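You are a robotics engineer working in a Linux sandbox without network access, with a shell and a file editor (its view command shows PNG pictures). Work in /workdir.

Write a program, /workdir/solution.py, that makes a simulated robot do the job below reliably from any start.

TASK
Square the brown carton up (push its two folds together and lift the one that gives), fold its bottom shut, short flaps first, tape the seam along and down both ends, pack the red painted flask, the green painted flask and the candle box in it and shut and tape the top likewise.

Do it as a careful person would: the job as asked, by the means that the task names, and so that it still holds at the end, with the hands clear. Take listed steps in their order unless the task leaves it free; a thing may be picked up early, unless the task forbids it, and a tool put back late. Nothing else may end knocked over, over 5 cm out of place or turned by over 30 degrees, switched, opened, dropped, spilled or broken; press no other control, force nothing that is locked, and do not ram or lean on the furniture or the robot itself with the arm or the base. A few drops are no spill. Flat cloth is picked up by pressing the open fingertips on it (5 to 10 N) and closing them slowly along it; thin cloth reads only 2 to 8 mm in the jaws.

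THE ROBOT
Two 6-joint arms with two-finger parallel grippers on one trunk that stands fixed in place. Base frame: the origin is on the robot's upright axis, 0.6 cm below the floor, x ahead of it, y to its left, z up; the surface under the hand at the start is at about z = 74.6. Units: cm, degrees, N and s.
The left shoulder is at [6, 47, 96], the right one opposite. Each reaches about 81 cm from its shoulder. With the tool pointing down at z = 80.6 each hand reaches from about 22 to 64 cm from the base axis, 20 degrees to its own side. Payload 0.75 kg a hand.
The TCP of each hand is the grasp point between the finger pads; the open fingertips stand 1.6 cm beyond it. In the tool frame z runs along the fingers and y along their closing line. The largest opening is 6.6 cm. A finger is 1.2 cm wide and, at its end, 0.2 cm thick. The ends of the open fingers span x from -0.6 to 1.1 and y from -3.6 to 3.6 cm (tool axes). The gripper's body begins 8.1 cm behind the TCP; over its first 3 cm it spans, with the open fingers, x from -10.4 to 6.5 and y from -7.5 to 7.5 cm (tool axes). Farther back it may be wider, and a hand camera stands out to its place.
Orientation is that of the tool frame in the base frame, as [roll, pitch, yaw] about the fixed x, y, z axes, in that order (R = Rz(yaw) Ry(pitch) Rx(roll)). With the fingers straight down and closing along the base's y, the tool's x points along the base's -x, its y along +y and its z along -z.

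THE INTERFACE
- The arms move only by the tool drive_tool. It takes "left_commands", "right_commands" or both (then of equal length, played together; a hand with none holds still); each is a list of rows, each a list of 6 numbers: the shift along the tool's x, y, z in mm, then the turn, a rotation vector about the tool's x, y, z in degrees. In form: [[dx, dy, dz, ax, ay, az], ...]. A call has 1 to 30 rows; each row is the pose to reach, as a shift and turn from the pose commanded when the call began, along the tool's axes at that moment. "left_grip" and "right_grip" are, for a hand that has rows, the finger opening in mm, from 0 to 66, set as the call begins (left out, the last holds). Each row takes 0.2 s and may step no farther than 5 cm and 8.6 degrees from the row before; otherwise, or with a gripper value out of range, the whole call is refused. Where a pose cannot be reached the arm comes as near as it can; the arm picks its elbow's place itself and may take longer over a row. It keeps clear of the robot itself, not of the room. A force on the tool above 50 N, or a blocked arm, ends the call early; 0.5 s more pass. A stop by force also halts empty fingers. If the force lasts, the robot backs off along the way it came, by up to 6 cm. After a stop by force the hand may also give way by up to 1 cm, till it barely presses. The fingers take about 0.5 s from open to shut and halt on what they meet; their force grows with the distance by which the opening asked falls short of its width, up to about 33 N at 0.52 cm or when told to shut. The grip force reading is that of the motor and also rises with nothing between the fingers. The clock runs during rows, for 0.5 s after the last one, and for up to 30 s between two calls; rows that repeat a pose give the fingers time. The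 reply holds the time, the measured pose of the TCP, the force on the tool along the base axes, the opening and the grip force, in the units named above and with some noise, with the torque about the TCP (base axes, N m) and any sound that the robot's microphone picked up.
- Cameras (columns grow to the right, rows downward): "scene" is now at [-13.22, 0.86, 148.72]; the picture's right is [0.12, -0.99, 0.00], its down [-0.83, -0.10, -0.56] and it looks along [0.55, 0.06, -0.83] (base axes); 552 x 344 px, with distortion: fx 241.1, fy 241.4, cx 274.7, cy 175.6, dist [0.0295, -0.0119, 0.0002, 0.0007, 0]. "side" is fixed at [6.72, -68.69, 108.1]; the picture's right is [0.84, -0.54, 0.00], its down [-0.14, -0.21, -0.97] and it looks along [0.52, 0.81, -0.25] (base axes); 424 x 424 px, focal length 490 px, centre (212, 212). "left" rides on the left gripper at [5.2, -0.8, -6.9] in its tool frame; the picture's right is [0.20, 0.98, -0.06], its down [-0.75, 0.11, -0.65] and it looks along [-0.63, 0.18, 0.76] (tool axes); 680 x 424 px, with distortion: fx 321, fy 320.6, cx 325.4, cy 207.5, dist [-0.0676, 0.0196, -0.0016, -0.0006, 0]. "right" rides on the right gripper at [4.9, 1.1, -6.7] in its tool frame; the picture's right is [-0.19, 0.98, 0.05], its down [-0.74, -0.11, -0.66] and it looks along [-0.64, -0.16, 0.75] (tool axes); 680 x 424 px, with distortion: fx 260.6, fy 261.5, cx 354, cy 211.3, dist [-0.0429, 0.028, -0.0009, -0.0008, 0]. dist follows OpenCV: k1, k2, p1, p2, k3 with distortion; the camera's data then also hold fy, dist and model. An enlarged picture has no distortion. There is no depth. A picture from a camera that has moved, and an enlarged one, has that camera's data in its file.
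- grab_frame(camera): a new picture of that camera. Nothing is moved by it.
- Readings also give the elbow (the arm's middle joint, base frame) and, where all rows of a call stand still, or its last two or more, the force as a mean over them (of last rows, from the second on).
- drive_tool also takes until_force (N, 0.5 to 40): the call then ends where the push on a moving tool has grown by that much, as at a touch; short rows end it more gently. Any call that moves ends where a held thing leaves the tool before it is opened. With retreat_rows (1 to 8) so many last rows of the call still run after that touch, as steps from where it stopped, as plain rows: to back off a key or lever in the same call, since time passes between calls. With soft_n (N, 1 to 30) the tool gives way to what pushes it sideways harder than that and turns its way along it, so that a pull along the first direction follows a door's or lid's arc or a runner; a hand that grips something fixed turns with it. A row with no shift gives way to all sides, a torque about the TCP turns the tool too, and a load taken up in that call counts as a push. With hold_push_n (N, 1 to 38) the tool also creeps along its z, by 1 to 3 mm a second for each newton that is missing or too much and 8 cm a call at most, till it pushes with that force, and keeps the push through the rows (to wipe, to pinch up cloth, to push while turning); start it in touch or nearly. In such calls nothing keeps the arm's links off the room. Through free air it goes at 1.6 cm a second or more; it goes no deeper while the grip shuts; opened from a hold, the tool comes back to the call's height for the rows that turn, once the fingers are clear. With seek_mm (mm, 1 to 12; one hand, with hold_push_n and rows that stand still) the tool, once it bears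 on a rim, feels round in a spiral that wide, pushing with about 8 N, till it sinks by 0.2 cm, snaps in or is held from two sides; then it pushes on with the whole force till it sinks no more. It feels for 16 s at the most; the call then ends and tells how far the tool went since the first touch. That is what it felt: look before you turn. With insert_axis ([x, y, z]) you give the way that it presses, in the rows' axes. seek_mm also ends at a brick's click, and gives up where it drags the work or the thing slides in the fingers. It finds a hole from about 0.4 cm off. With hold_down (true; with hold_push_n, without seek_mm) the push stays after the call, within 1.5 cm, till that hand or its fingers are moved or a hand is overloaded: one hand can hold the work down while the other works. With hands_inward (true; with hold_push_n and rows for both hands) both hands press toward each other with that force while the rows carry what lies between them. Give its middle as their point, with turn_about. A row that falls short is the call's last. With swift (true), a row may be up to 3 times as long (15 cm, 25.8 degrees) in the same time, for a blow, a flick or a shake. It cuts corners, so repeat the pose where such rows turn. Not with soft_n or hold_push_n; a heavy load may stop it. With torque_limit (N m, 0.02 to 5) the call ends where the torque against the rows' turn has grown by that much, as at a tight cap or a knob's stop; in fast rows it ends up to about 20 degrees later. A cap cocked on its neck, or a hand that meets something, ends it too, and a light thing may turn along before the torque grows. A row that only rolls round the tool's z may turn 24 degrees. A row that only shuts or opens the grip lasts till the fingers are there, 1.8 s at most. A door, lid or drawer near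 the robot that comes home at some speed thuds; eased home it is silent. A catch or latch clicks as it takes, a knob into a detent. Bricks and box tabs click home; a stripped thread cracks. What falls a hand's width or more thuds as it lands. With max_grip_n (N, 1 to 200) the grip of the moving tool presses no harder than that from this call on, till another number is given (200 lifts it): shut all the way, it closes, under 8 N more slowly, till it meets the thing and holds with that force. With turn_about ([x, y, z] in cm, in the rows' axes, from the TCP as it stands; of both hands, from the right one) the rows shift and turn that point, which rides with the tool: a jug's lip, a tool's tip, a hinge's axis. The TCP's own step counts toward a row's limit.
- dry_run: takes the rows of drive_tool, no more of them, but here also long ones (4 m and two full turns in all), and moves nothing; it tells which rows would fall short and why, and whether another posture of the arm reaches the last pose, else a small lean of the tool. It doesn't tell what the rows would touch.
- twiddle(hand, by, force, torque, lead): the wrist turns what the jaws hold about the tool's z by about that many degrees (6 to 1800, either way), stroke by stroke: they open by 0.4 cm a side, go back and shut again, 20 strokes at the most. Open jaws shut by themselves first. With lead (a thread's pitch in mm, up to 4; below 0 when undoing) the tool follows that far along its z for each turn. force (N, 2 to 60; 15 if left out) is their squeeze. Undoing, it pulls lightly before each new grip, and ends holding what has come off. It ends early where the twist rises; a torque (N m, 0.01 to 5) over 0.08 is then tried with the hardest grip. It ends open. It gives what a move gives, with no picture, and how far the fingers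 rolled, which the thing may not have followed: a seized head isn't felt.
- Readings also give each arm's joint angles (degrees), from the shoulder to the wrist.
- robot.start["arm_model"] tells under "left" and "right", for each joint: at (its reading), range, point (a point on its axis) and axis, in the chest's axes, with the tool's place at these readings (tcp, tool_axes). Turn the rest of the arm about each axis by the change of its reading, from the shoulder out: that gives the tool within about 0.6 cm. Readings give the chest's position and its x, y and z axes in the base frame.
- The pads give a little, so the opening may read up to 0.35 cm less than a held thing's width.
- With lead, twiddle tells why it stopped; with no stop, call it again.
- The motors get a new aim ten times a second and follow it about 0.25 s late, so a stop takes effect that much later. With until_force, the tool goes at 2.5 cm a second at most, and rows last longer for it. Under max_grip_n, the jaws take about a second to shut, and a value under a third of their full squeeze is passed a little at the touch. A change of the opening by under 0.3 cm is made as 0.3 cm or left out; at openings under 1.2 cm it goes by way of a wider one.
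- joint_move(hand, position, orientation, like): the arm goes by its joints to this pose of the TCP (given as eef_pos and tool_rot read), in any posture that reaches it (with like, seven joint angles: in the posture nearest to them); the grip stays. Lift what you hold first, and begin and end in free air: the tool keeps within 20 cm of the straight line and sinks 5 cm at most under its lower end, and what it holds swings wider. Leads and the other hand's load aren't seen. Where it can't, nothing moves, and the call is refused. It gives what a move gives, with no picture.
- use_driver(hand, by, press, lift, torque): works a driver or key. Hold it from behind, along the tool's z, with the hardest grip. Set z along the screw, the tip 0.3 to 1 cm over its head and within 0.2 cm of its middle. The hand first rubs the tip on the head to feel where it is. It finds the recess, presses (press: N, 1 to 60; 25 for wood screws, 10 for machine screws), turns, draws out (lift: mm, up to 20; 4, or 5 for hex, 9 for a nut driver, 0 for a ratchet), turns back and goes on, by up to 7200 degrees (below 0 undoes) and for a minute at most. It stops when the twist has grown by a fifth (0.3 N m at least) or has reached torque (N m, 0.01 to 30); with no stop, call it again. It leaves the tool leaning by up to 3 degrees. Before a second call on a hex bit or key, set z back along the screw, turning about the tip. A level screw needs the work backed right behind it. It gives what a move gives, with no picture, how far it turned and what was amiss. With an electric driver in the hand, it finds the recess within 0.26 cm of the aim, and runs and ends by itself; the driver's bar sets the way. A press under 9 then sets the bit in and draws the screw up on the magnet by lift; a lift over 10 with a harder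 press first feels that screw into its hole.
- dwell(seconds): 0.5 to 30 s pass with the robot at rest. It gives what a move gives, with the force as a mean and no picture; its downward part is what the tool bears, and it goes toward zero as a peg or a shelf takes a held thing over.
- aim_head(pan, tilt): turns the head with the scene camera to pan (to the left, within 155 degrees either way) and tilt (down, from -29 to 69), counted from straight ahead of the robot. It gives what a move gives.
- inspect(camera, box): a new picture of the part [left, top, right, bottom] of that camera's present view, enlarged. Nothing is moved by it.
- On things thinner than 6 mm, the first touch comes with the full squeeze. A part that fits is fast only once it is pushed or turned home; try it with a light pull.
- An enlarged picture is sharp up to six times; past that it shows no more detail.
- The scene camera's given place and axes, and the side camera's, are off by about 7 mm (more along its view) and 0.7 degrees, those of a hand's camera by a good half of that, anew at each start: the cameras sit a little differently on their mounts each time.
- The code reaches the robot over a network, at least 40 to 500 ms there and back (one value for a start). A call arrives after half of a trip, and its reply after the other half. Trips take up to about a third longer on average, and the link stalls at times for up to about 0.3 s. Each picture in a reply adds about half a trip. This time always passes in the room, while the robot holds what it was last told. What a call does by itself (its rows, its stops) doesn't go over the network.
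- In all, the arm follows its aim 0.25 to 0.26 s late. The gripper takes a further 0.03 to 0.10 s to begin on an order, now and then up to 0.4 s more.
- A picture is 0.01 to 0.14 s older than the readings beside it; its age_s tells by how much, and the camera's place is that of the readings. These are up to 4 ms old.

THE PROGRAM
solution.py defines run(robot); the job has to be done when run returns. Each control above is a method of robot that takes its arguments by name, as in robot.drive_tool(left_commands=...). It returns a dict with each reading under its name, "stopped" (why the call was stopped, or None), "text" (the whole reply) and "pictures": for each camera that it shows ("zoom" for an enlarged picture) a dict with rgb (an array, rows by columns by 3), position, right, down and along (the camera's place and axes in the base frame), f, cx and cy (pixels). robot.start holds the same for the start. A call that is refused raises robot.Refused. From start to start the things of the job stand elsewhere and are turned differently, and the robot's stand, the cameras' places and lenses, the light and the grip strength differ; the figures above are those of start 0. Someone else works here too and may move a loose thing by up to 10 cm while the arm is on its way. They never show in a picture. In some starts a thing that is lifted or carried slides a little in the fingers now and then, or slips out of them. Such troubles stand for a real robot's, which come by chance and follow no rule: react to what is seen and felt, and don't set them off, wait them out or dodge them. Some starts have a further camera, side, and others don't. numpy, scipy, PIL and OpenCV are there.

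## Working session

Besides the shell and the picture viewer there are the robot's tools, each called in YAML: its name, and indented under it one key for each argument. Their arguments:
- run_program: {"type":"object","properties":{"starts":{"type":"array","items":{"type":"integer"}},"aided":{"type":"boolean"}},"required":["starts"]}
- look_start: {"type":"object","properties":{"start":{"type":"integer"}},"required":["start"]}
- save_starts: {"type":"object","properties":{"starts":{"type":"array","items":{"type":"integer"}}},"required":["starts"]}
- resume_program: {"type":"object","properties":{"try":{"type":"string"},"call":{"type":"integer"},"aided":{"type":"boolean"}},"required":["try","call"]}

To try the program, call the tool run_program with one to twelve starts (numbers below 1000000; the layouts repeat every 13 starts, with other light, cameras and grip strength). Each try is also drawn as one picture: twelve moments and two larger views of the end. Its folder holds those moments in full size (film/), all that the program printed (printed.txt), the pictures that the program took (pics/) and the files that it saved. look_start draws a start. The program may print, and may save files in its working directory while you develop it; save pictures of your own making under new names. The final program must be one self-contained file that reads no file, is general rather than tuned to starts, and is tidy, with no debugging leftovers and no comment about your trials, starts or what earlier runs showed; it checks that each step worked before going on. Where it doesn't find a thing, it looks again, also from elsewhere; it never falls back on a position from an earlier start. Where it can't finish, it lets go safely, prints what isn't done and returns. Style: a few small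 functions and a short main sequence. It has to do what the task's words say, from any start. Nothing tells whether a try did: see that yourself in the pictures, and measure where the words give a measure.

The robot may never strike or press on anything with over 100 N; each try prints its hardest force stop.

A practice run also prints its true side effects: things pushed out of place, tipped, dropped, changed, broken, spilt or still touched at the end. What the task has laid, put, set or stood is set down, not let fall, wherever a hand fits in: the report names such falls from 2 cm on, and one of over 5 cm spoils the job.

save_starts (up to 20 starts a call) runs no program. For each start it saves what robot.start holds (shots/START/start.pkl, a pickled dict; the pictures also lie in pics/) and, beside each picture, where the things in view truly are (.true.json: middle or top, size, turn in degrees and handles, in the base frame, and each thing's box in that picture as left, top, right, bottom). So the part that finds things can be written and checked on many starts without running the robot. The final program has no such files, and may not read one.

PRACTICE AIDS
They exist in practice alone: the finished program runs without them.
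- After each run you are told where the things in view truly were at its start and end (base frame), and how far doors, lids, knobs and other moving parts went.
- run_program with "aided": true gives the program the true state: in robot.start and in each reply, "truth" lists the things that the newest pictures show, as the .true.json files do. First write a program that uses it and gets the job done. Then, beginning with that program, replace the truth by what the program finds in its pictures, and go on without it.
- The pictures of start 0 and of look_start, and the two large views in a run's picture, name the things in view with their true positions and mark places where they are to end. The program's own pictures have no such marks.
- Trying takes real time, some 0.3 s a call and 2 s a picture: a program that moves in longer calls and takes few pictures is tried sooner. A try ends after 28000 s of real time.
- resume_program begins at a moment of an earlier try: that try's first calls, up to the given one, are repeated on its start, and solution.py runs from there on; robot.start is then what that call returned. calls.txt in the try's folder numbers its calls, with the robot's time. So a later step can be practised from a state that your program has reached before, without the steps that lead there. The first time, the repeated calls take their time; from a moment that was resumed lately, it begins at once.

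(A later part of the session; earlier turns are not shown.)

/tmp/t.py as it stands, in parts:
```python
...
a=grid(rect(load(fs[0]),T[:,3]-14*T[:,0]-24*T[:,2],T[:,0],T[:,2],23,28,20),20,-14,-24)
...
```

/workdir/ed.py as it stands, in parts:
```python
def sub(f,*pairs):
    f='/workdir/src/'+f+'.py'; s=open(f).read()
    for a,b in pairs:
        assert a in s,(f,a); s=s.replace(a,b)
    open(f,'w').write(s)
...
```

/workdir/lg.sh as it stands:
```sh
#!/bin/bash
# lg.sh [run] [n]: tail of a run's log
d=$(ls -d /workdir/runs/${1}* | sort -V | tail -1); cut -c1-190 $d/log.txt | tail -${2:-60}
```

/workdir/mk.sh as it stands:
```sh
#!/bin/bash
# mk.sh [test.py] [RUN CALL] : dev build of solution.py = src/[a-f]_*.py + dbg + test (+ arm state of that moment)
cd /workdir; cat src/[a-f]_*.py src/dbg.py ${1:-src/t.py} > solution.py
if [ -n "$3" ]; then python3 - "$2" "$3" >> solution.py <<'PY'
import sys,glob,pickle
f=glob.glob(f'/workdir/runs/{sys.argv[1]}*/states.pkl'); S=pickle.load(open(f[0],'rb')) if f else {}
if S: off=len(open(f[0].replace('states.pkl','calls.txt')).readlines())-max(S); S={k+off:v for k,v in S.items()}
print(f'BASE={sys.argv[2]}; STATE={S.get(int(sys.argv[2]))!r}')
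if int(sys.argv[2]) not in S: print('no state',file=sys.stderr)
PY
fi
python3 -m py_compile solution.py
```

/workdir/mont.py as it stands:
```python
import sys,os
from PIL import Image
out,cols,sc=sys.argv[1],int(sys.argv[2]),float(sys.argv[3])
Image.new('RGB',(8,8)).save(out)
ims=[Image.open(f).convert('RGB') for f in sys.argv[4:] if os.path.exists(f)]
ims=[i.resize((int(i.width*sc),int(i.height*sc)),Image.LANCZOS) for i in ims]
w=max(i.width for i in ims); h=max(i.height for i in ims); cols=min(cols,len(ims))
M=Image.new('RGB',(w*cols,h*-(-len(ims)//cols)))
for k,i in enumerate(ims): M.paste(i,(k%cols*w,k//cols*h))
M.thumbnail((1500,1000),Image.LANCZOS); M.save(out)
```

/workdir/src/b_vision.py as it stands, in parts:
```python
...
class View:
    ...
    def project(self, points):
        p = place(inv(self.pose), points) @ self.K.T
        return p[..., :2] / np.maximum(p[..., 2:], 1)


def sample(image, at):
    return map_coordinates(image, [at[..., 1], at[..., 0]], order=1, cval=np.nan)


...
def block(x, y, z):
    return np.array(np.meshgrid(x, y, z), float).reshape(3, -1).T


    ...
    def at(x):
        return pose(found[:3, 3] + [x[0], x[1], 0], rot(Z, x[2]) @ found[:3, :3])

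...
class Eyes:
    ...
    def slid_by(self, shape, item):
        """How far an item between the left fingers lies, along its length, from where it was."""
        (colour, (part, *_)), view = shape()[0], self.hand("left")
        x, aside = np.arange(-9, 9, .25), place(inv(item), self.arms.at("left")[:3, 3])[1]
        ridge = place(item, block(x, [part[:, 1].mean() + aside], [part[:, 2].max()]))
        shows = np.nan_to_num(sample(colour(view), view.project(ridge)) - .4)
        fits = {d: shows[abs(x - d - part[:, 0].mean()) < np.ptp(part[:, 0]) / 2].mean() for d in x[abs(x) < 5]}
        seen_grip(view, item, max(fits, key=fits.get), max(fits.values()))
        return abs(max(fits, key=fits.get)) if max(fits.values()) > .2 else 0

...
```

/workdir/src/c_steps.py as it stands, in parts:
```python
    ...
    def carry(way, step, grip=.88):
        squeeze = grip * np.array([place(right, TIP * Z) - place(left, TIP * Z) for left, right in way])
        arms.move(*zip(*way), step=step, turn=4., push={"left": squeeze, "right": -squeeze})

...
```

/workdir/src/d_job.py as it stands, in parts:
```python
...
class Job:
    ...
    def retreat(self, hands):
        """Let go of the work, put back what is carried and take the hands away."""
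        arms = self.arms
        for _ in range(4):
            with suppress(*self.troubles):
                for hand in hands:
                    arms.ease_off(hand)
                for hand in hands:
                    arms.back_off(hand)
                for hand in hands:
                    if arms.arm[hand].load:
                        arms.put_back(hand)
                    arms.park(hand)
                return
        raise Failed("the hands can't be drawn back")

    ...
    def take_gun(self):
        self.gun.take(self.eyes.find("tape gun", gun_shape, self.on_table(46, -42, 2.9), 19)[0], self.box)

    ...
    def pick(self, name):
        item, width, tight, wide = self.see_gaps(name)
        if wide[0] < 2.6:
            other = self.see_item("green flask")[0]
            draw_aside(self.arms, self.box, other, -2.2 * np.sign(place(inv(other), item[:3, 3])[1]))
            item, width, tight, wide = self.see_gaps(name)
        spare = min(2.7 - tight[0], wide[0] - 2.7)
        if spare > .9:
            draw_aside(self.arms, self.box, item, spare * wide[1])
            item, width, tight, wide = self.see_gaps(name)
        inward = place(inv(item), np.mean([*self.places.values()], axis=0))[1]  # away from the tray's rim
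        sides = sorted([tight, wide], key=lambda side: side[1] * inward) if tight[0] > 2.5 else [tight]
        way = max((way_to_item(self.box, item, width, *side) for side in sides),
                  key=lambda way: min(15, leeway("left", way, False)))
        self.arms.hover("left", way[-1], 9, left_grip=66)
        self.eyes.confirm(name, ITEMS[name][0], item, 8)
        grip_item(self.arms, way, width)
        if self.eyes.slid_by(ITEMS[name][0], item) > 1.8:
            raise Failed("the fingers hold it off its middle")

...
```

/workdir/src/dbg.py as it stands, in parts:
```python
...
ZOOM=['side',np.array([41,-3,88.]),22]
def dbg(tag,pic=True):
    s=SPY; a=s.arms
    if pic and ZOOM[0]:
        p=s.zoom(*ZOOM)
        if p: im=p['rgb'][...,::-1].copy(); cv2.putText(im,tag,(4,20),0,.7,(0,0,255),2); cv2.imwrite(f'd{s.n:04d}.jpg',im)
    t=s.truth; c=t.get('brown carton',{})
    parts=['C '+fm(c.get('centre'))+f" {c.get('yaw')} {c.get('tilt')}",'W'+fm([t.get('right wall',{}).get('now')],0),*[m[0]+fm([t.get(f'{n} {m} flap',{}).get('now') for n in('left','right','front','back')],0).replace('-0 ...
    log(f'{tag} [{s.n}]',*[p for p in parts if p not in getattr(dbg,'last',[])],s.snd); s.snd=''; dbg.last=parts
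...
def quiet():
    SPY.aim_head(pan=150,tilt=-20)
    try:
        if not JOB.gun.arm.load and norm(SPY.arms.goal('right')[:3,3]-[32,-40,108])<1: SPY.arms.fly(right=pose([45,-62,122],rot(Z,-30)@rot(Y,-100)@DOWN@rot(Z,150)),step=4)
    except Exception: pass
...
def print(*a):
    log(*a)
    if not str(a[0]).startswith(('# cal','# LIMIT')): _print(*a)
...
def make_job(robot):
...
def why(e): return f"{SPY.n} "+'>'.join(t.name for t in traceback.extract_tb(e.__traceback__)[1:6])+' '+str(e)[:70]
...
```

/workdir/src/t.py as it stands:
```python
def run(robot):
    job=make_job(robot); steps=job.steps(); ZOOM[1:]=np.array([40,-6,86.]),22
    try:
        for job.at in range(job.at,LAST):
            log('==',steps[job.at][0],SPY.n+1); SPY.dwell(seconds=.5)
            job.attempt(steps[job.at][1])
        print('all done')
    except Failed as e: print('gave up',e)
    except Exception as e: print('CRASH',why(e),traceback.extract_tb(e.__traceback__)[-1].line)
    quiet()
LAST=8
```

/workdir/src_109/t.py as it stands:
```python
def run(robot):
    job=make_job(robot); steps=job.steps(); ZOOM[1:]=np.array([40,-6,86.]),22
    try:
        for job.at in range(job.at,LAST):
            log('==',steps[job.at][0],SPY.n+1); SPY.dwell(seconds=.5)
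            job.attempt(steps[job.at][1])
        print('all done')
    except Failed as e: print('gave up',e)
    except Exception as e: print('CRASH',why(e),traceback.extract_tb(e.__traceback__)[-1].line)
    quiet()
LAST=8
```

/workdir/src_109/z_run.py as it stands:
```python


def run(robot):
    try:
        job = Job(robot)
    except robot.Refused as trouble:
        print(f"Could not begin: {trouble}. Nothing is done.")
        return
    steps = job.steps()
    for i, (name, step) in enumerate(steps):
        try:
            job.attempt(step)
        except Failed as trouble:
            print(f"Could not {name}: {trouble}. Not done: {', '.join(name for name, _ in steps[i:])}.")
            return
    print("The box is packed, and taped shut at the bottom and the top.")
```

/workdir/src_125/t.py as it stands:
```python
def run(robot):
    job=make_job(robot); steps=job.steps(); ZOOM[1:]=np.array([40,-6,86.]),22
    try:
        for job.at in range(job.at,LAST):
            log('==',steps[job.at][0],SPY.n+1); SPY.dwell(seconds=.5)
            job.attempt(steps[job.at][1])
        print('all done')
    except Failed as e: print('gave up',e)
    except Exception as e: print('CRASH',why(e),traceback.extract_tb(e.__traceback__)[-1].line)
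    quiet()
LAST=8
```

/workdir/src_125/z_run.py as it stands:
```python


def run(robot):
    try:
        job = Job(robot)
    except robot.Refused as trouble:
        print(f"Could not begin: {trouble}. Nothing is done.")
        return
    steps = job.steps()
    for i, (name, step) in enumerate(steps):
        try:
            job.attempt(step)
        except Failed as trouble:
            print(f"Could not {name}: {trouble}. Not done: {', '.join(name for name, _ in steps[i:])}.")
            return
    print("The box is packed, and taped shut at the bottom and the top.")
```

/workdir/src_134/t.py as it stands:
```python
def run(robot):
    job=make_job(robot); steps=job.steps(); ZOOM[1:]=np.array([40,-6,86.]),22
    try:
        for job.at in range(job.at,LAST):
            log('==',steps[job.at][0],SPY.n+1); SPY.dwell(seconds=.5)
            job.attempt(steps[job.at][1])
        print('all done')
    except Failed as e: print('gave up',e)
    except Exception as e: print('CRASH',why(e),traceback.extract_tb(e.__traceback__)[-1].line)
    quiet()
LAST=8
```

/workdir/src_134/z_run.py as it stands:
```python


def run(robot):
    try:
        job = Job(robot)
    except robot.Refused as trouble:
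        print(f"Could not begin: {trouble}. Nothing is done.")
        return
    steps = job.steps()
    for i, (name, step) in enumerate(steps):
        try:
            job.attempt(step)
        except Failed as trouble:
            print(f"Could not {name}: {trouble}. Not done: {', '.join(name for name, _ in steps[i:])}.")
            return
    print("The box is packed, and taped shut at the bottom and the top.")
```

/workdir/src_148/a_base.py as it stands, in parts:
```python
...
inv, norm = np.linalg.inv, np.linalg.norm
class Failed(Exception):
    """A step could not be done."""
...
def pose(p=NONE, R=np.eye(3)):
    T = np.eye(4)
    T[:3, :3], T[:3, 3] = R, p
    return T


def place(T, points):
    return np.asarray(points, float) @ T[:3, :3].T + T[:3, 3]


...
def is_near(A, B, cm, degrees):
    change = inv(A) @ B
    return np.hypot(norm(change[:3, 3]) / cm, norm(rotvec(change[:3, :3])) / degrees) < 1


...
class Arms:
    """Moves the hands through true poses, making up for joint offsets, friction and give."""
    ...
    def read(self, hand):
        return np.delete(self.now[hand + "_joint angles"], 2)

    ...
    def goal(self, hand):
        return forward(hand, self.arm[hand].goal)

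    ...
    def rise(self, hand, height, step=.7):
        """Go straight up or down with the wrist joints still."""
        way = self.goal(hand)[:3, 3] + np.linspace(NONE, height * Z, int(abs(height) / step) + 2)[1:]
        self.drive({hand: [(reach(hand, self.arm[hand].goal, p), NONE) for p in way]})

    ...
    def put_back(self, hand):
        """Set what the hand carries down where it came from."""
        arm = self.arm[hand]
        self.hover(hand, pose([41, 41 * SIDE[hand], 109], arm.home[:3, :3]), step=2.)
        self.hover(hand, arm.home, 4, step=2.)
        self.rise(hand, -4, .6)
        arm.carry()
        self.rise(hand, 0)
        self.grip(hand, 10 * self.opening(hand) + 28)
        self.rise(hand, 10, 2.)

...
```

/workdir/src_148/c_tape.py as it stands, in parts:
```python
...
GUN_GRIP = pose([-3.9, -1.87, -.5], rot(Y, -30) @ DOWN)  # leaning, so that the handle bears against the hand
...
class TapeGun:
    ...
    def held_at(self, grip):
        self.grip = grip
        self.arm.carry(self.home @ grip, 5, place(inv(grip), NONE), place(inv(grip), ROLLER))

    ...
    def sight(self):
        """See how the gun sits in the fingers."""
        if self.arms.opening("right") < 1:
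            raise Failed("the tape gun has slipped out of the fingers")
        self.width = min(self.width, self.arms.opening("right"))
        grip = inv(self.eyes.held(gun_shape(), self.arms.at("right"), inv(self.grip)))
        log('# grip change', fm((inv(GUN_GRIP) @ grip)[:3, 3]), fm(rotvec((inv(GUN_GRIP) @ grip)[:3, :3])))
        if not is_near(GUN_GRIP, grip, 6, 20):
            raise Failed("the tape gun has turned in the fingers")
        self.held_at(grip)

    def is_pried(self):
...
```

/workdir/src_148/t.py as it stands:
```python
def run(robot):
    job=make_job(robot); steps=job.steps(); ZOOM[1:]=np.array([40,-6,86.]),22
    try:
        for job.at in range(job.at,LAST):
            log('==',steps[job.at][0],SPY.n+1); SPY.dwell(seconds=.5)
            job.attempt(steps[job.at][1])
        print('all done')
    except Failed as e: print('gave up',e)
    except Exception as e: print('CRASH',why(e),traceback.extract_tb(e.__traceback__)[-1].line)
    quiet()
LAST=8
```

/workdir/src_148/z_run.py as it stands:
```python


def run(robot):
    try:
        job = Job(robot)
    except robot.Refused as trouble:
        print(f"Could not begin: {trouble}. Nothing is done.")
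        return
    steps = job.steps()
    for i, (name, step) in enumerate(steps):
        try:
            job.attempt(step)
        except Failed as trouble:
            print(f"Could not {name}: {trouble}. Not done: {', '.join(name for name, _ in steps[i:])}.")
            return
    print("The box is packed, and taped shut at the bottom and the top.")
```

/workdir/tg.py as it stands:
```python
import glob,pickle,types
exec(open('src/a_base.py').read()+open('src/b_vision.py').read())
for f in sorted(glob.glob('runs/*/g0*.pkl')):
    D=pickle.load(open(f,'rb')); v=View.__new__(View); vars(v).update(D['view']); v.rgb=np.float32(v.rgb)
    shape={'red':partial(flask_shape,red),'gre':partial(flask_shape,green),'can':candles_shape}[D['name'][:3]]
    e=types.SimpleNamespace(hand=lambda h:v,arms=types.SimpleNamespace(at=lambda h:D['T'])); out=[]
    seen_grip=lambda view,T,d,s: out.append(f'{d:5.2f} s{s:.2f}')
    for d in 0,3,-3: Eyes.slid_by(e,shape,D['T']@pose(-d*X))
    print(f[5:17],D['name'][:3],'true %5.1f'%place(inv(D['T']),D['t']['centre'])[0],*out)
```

```bash
cd /workdir && cat >> tg.py <<'E'
    colour,(part,*_)=shape()[0]; x=np.arange(-9,9,.25); T=D['T']@pose(place(inv(D['T']),D['t']['centre'])*X)
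    print('   ',''.join(' ' if np.isnan(s) else '.123456789#'[int(s*10)] for s in sample(colour(v),v.project(place(T,block(x,[part[:,1].mean()],[part[:,2].max()]))))),'cam %.0f'%place(inv(T),v.pose[:3,3])[0])
print('    '+''.join(f'{abs(i):<4}' for i in range(-9,9)))
E
python3 tg.py | grep '^  '
```

```text
    ................................7################98##                    cam 4
                        ..........1##########9##########99......477777777777 cam -4
    .....................##########9######################..                 cam 5
                       ............6766666555556553112112................... cam -5
                        ...........#999999999999986689#9#.........1111111111 cam -5
    ..................6#######9#99998899877898888888999999.....              cam 5
                        ...........89989988888898864999993.................. cam -5
    2222222222.....................8#99#99##9######33#####                   cam 5
    .................59#######99999888877788898888888888898888...            cam 6
    ...................................9999###########96679619               cam 6
                   .............####################91...3521111111.......11 cam -6
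    ........................4######9#99999988899899988889999999..            cam 6
    9   8   7   6   5   4   3   2   1   0   1   2   3   4   5   6   7   8   
```

```bash
cd /workdir && python3 - <<'E'
exec(open('ed.py').read())
sub('b_vision',("fits = {d: shows[abs(x - d - part[:, 0].mean()) < np.ptp(part[:, 0]) / 2].mean() for d in x[abs(x) < 5]}",
"fits = {d: shows[(x - d > min(part[:, 0])) & (x - d < max(part[:, 0]))].mean() for d in x[abs(x) < 5]}"))
sub('d_job',('item) > 1.8','item) > 1.6'))
sub('c_tape',('''        if not is_near(GUN_GRIP, grip, 6, 20):
            raise Failed("the tape gun has turned in the fingers")
        self.held_at(grip)
''','''        self.held_at(grip if is_near(GUN_GRIP, grip, 12, 30) else GUN_GRIP)
        if not is_near(GUN_GRIP, grip, 6, 20):
            raise Failed("the tape gun has turned in the fingers")
'''))
sub('a_base',('''        self.rise(hand, -4, .6)
        arm.carry()
''','''        for _ in range(4):
            if self.at(hand)[2, 3] < self.goal(hand)[2, 3] + 1.2:  # else it bears on the table already
                self.rise(hand, -1, .6)
        arm.carry()
'''))
E
python3 tg.py | grep -v '^  ' | cut -c14-40 | paste - - - -; ./mk.sh src/t.py 164_start166 488
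```

```text
red true  -0.1  0.00 s0.59 	gre true  -0.0 -0.25 s0.60 	can true  -0.1  0.00 s0.54 	red true  -0.2 -0.50 s0.10 
gre true  -0.4 -0.50 s0.53 	can true  -0.0  0.00 s0.52 	red true  -0.5 -0.50 s0.48 	gre true   0.4  0.50 s0.54 
can true  -0.6 -0.75 s0.50 	red true  -0.6  0.00 s0.51 	gre true   0.5 -0.50 s0.59 	can true  -0.8  0.50 s0.52 
```

```bash
cd /workdir && cat > src/t6.py <<'E'
def run(robot):
    job=make_job(robot); ZOOM[:]='scene',np.array([43,-44,80.]),20
    _rise=Arms.rise
    def rise(self,*a): _rise(self,*a); dbg(f'rise {a[1]}')
    Arms.rise=rise
    try:
        try: job.gun.sight()
        except Failed as e: print(e)
        job.retreat(['right']); dbg('back'); Arms.rise=_rise; job.take_gun()
    except Failed as e: print('gave up',why(e))
    except Exception as e: print('CRASH',why(e),traceback.extract_tb(e.__traceback__)[-1].line)
    quiet()
E
./mk.sh src/t6.py 164_start166 488
```

```text
(no output)
```

resume_program:
  try: "164_start166"
  call: 488
  aided: true

```text
start 166: the program ran to its end; ended at 1124 s after 36 calls; force stops 0; side effects: carton back top is still touched; carton front top is still touched; tape gun is still touched; picture: runs/165_start166/film.png
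truly, at the start (base frame, cm): brown carton middle [41.9, -7.1, 73.8], turned -88.0 degrees; red painted flask middle [36.4, 18.4, 75.8], turned 90.0 degrees; brown carton inside top [38.0, -7.3, 81.5], turned -88.0 degrees; green painted flask middle [45.2, 17.8, 75.8], turned -101.0 degrees; candle box middle [54.1, 17.4, 75.6], turned 82.0 degrees; order tray middle [45.1, 18.8, 74.5], turned -93.0 degrees; brown carton left bottom flap middle [33.9, -4.9, 74.5], turned to 0.0 degrees (shut 90.0, open 0.0); brown carton front bottom flap middle [33.6, -7.4, 73.8], turned to 0.0 degrees (shut 90.0, open 0.0); brown carton back bottom flap middle [34.1, -22.4, 74.7], turned to 0.0 degrees (shut 90.0, open 0.0); brown carton left wall middle [41.9, -4.6, 74.5], turned to 2.0 degrees (shut 90.0, open 0.0); brown carton right bottom flap middle [34.6, -24.9, 74.1], turned to -0.0 degrees (shut 90.0, open 0.0); brown carton back wall middle [42.5, -22.1, 74.7], turned to 178.0 degrees (shut 90.0, open 0.0); brown carton left top flap middle [49.8, -4.3, 74.5], turned to 0.0 degrees (shut 90.0, open 0.0); brown carton right wall middle [42.6, -24.6, 74.1], turned to 2.0 degrees (shut 90.0, open 0.0); brown carton front top flap middle [50.3, -6.8, 73.8], turned to 0.0 degrees (shut 90.0, open 0.0); brown carton back top flap middle [50.9, -21.8, 74.7], turned to 0.0 degrees (shut 90.0, open 0.0)
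truly, at the end (base frame, cm): brown carton middle [45.5, 3.3, 78.4], turned -34.0 degrees; red painted flask middle [45.8, -6.2, 76.0], turned 58.0 degrees; brown carton inside top [41.2, -3.0, 74.4], turned -34.0 degrees; green painted flask middle [40.9, -2.4, 75.8], turned -129.0 degrees; candle box middle [43.8, -4.5, 78.9], turned 52.0 degrees; brown carton left top flap middle [36.1, 0.6, 82.6], turned to 90.0 degrees (shut 90.0, open 0.0); red tape gun middle [57.2, -13.3, 101.6], turned 53.0 degrees; brown carton left wall middle [32.9, 2.7, 78.4], turned to 88.8 degrees (shut 90.0, open 0.0); brown carton back top flap middle [39.2, -6.3, 82.9], turned to 90.3 degrees (shut 90.0, open 0.0); brown carton front top flap middle [43.4, 0.2, 82.9], turned to 90.3 degrees (shut 90.0, open 0.0); brown carton left bottom flap middle [36.1, 0.6, 74.2], turned to 89.7 degrees (shut 90.0, open 0.0); brown carton back wall middle [37.1, -9.5, 78.4], turned to 91.2 degrees (shut 90.0, open 0.0); brown carton back bottom flap middle [39.2, -6.3, 73.8], turned to 90.0 degrees (shut 90.0, open 0.0); brown carton front bottom flap middle [43.4, 0.2, 73.8], turned to 90.0 degrees (shut 90.0, open 0.0); brown carton right top flap middle [46.5, -6.7, 82.6], turned to 90.0 degrees (shut 90.0, open 0.0); brown carton right bottom flap middle [46.5, -6.7, 74.2], turned to 89.7 degrees (shut 90.0, open 0.0)
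truly, parts that move: brown carton left bottom flap turns from 90 (shut) to 0 (open) degrees: 0 at the start, 0 to 94.4 on the way, 89.7 at the end; brown carton front bottom flap turns from 90 (shut) to 0 (open) degrees: 0 at the start, -0.6 to 90.6 on the way, 90 at the end; brown carton back bottom flap turns from 90 (shut) to 0 (open) degrees: 0 at the start, -9.1 to 90.3 on the way, 90 at the end; brown carton left wall turns from 90 (shut) to 0 (open) degrees: 2 at the start, 2 to 135 on the way, 88.8 at the end; brown carton right bottom flap turns from 90 (shut) to 0 (open) degrees: -0 at the start, -0.1 to 98.2 on the way, 89.7 at the end; brown carton back wall turns from 90 (shut) to 0 (open) degrees: 178 at the start, 45 to 178 on the way, 91.2 at the end; brown carton left top flap turns from 90 (shut) to 0 (open) degrees: 0 at the start, -4.1 to 99.1 on the way, 90 at the end; brown carton right wall turns from 90 (shut) to 0 (open) degrees: 2 at the start, 2 to 135 on the way, 88.9 at the end
the tape gun has turned in the fingers
```

```bash
cd /workdir && ./lg.sh 165 30; python3 mont.py /tmp/a.png 4 .7 runs/165*/d0*[0-9].jpg
```

```text
# gun 2.0,-0.0,1.8,0.0,24.3,-0.0 0.30,0.75 [492] 60.2,-9.2,102.5 56 () s0.75
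# grip change -1.1,0.0,-2.5 -0.0,-24.3,0.0
the tape gun has turned in the fingers
  jm right 493 0.0,0.0,0.0,0.0,0.0,0.0 moved 0.0,0.0,-0.2,-0.3,0.0,0.3 other 0.0
rise -1 [499] C 45.5,3.3,78.4 -34.0 90 W- b90,90,90,90 t90,90,90,90 l-0.5,-0.3,0.2 r0.1,0.0,0.2 slip -1.2,0.3,0.1 -2 g2.17 
rise -1 [501] l-0.6,-0.3,0.1 r0.2,-0.0,-0.0 slip -1.3,0.4,0.2 -2 g2.17 
rise -1 [503] r0.2,-0.1,0.2 slip -1.2,0.3,0.1 -2 g2.17 
rise -1 [505] r0.2,-0.1,0.3 
rise 0 [507] r0.2,-0.0,-0.0  
rise 10 [510] r0.1,-0.1,-0.0 
back [512] W89 r-0.1,-0.1,0.1 
# tape gun [514] 43.5,-44.2,76.4 52 () s0.89
# confirm -0.0,0.0 0.96
# gun -0.1,-0.0,0.2,0.1,3.7,-0.0 0.83,0.63 [523] 58.0,-12.4,101.3 55 () s0.83
# grip change 0.1,0.0,-0.1 -0.1,-3.7,0.0
```

View /tmp/a.png

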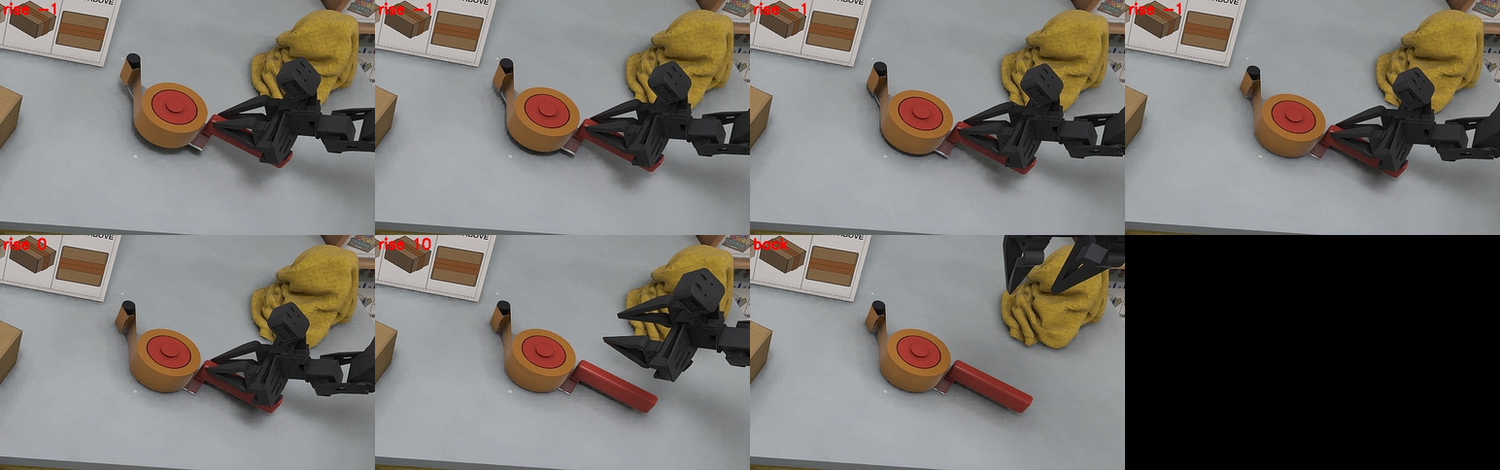

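```bash
cd /workdir && cat tidy.py; python3 tidy.py && grep -n -E 'seen|dbg|log\(|tray\(\)|SPY|JOB|mark\(' solution.py; awk 'length>120' solution.py; wc -l solution.py
```

```text
# tidy build of solution.py: src/[a-f]_*.py + z_run.py without the debugging lines
import glob,re,ast,builtins,sys
s=''.join(open(f).read() for f in sorted(glob.glob('/workdir/src/[a-f]_*.py'))+['/workdir/src/z_run.py'])
s=re.sub(r"(?m)^ +(dbg|seen|seen_all|log|mark|items_in|failed)\(.*\n",'',s)
s=re.sub(r"(?m)^ +print\('# .*\n",'',s)
s=re.sub(r"steps\(arms, (.*)\)\n",r"arms.move(left=\1, step=.5, turn=3.)\n",s)
t=ast.parse(s); used=[n.id for n in ast.walk(t) if isinstance(n,ast.Name) and isinstance(n.ctx,ast.Load)]
made={n.id for n in ast.walk(t) if isinstance(n,ast.Name) and isinstance(n.ctx,ast.Store)}|{n.name for n in ast.walk(t) if isinstance(n,(ast.FunctionDef,ast.ClassDef,ast.ExceptHandler))}|{n.arg for n in ast.walk(t) if isinstance(n,ast.arg)}|{n.asname or n.name for n in ast.walk(t) if isinstance(n,ast.alias)}
attrs={n.attr for n in ast.walk(t) if isinstance(n,ast.Attribute)}
print('undefined',set(used)-made-set(dir(builtins)),'unused',made-set(used)-attrs,'lines',s.count('\n'),'long',[i+1 for i,l in enumerate(s.split('\n')) if len(l)>120])
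open(sys.argv[1] if sys.argv[1:] else '/workdir/solution.py','w').write(s)
undefined {'seen_grip'} unused {'__init__', 'run', '_'} lines 1515 long []
493:    return 1.5 * (np.log(view.rgb[..., 1] + .1) + brown(view))
576:        """Pose and sizes of a thing round about a guess, seen from the head or else from a hand."""
592:        raise Failed(f"the {name} is not to be seen")
595:        """Pose of a thing that may have fallen and lean on something, seen by the left hand from several sides."""
611:            raise Failed(f"the {name} is not to be seen")
627:        seen_grip(view, item, max(fits, key=fits.get), max(fits.values()))
1127:    """Whether a thing of this colour is seen in the open box."""
1271:    orange = np.log((view.rgb[..., 0] + .02) / (view.rgb[..., 2] + .02))
1278:    """At how many spots no tape is seen: along the seam, down the near end and down the far end."""
1493:                raise Failed("it is not to be seen in the box")
1515 solution.py
```

```bash
cd /workdir && sed -i 's/seen|seen_all|/seen|seen_all|seen_grip|/' tidy.py && python3 tidy.py && cp solution.py sol_166.py && cp -r src src_166
```

```text
undefined set() unused {'run', '_', '__init__'} lines 1514 long []
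```

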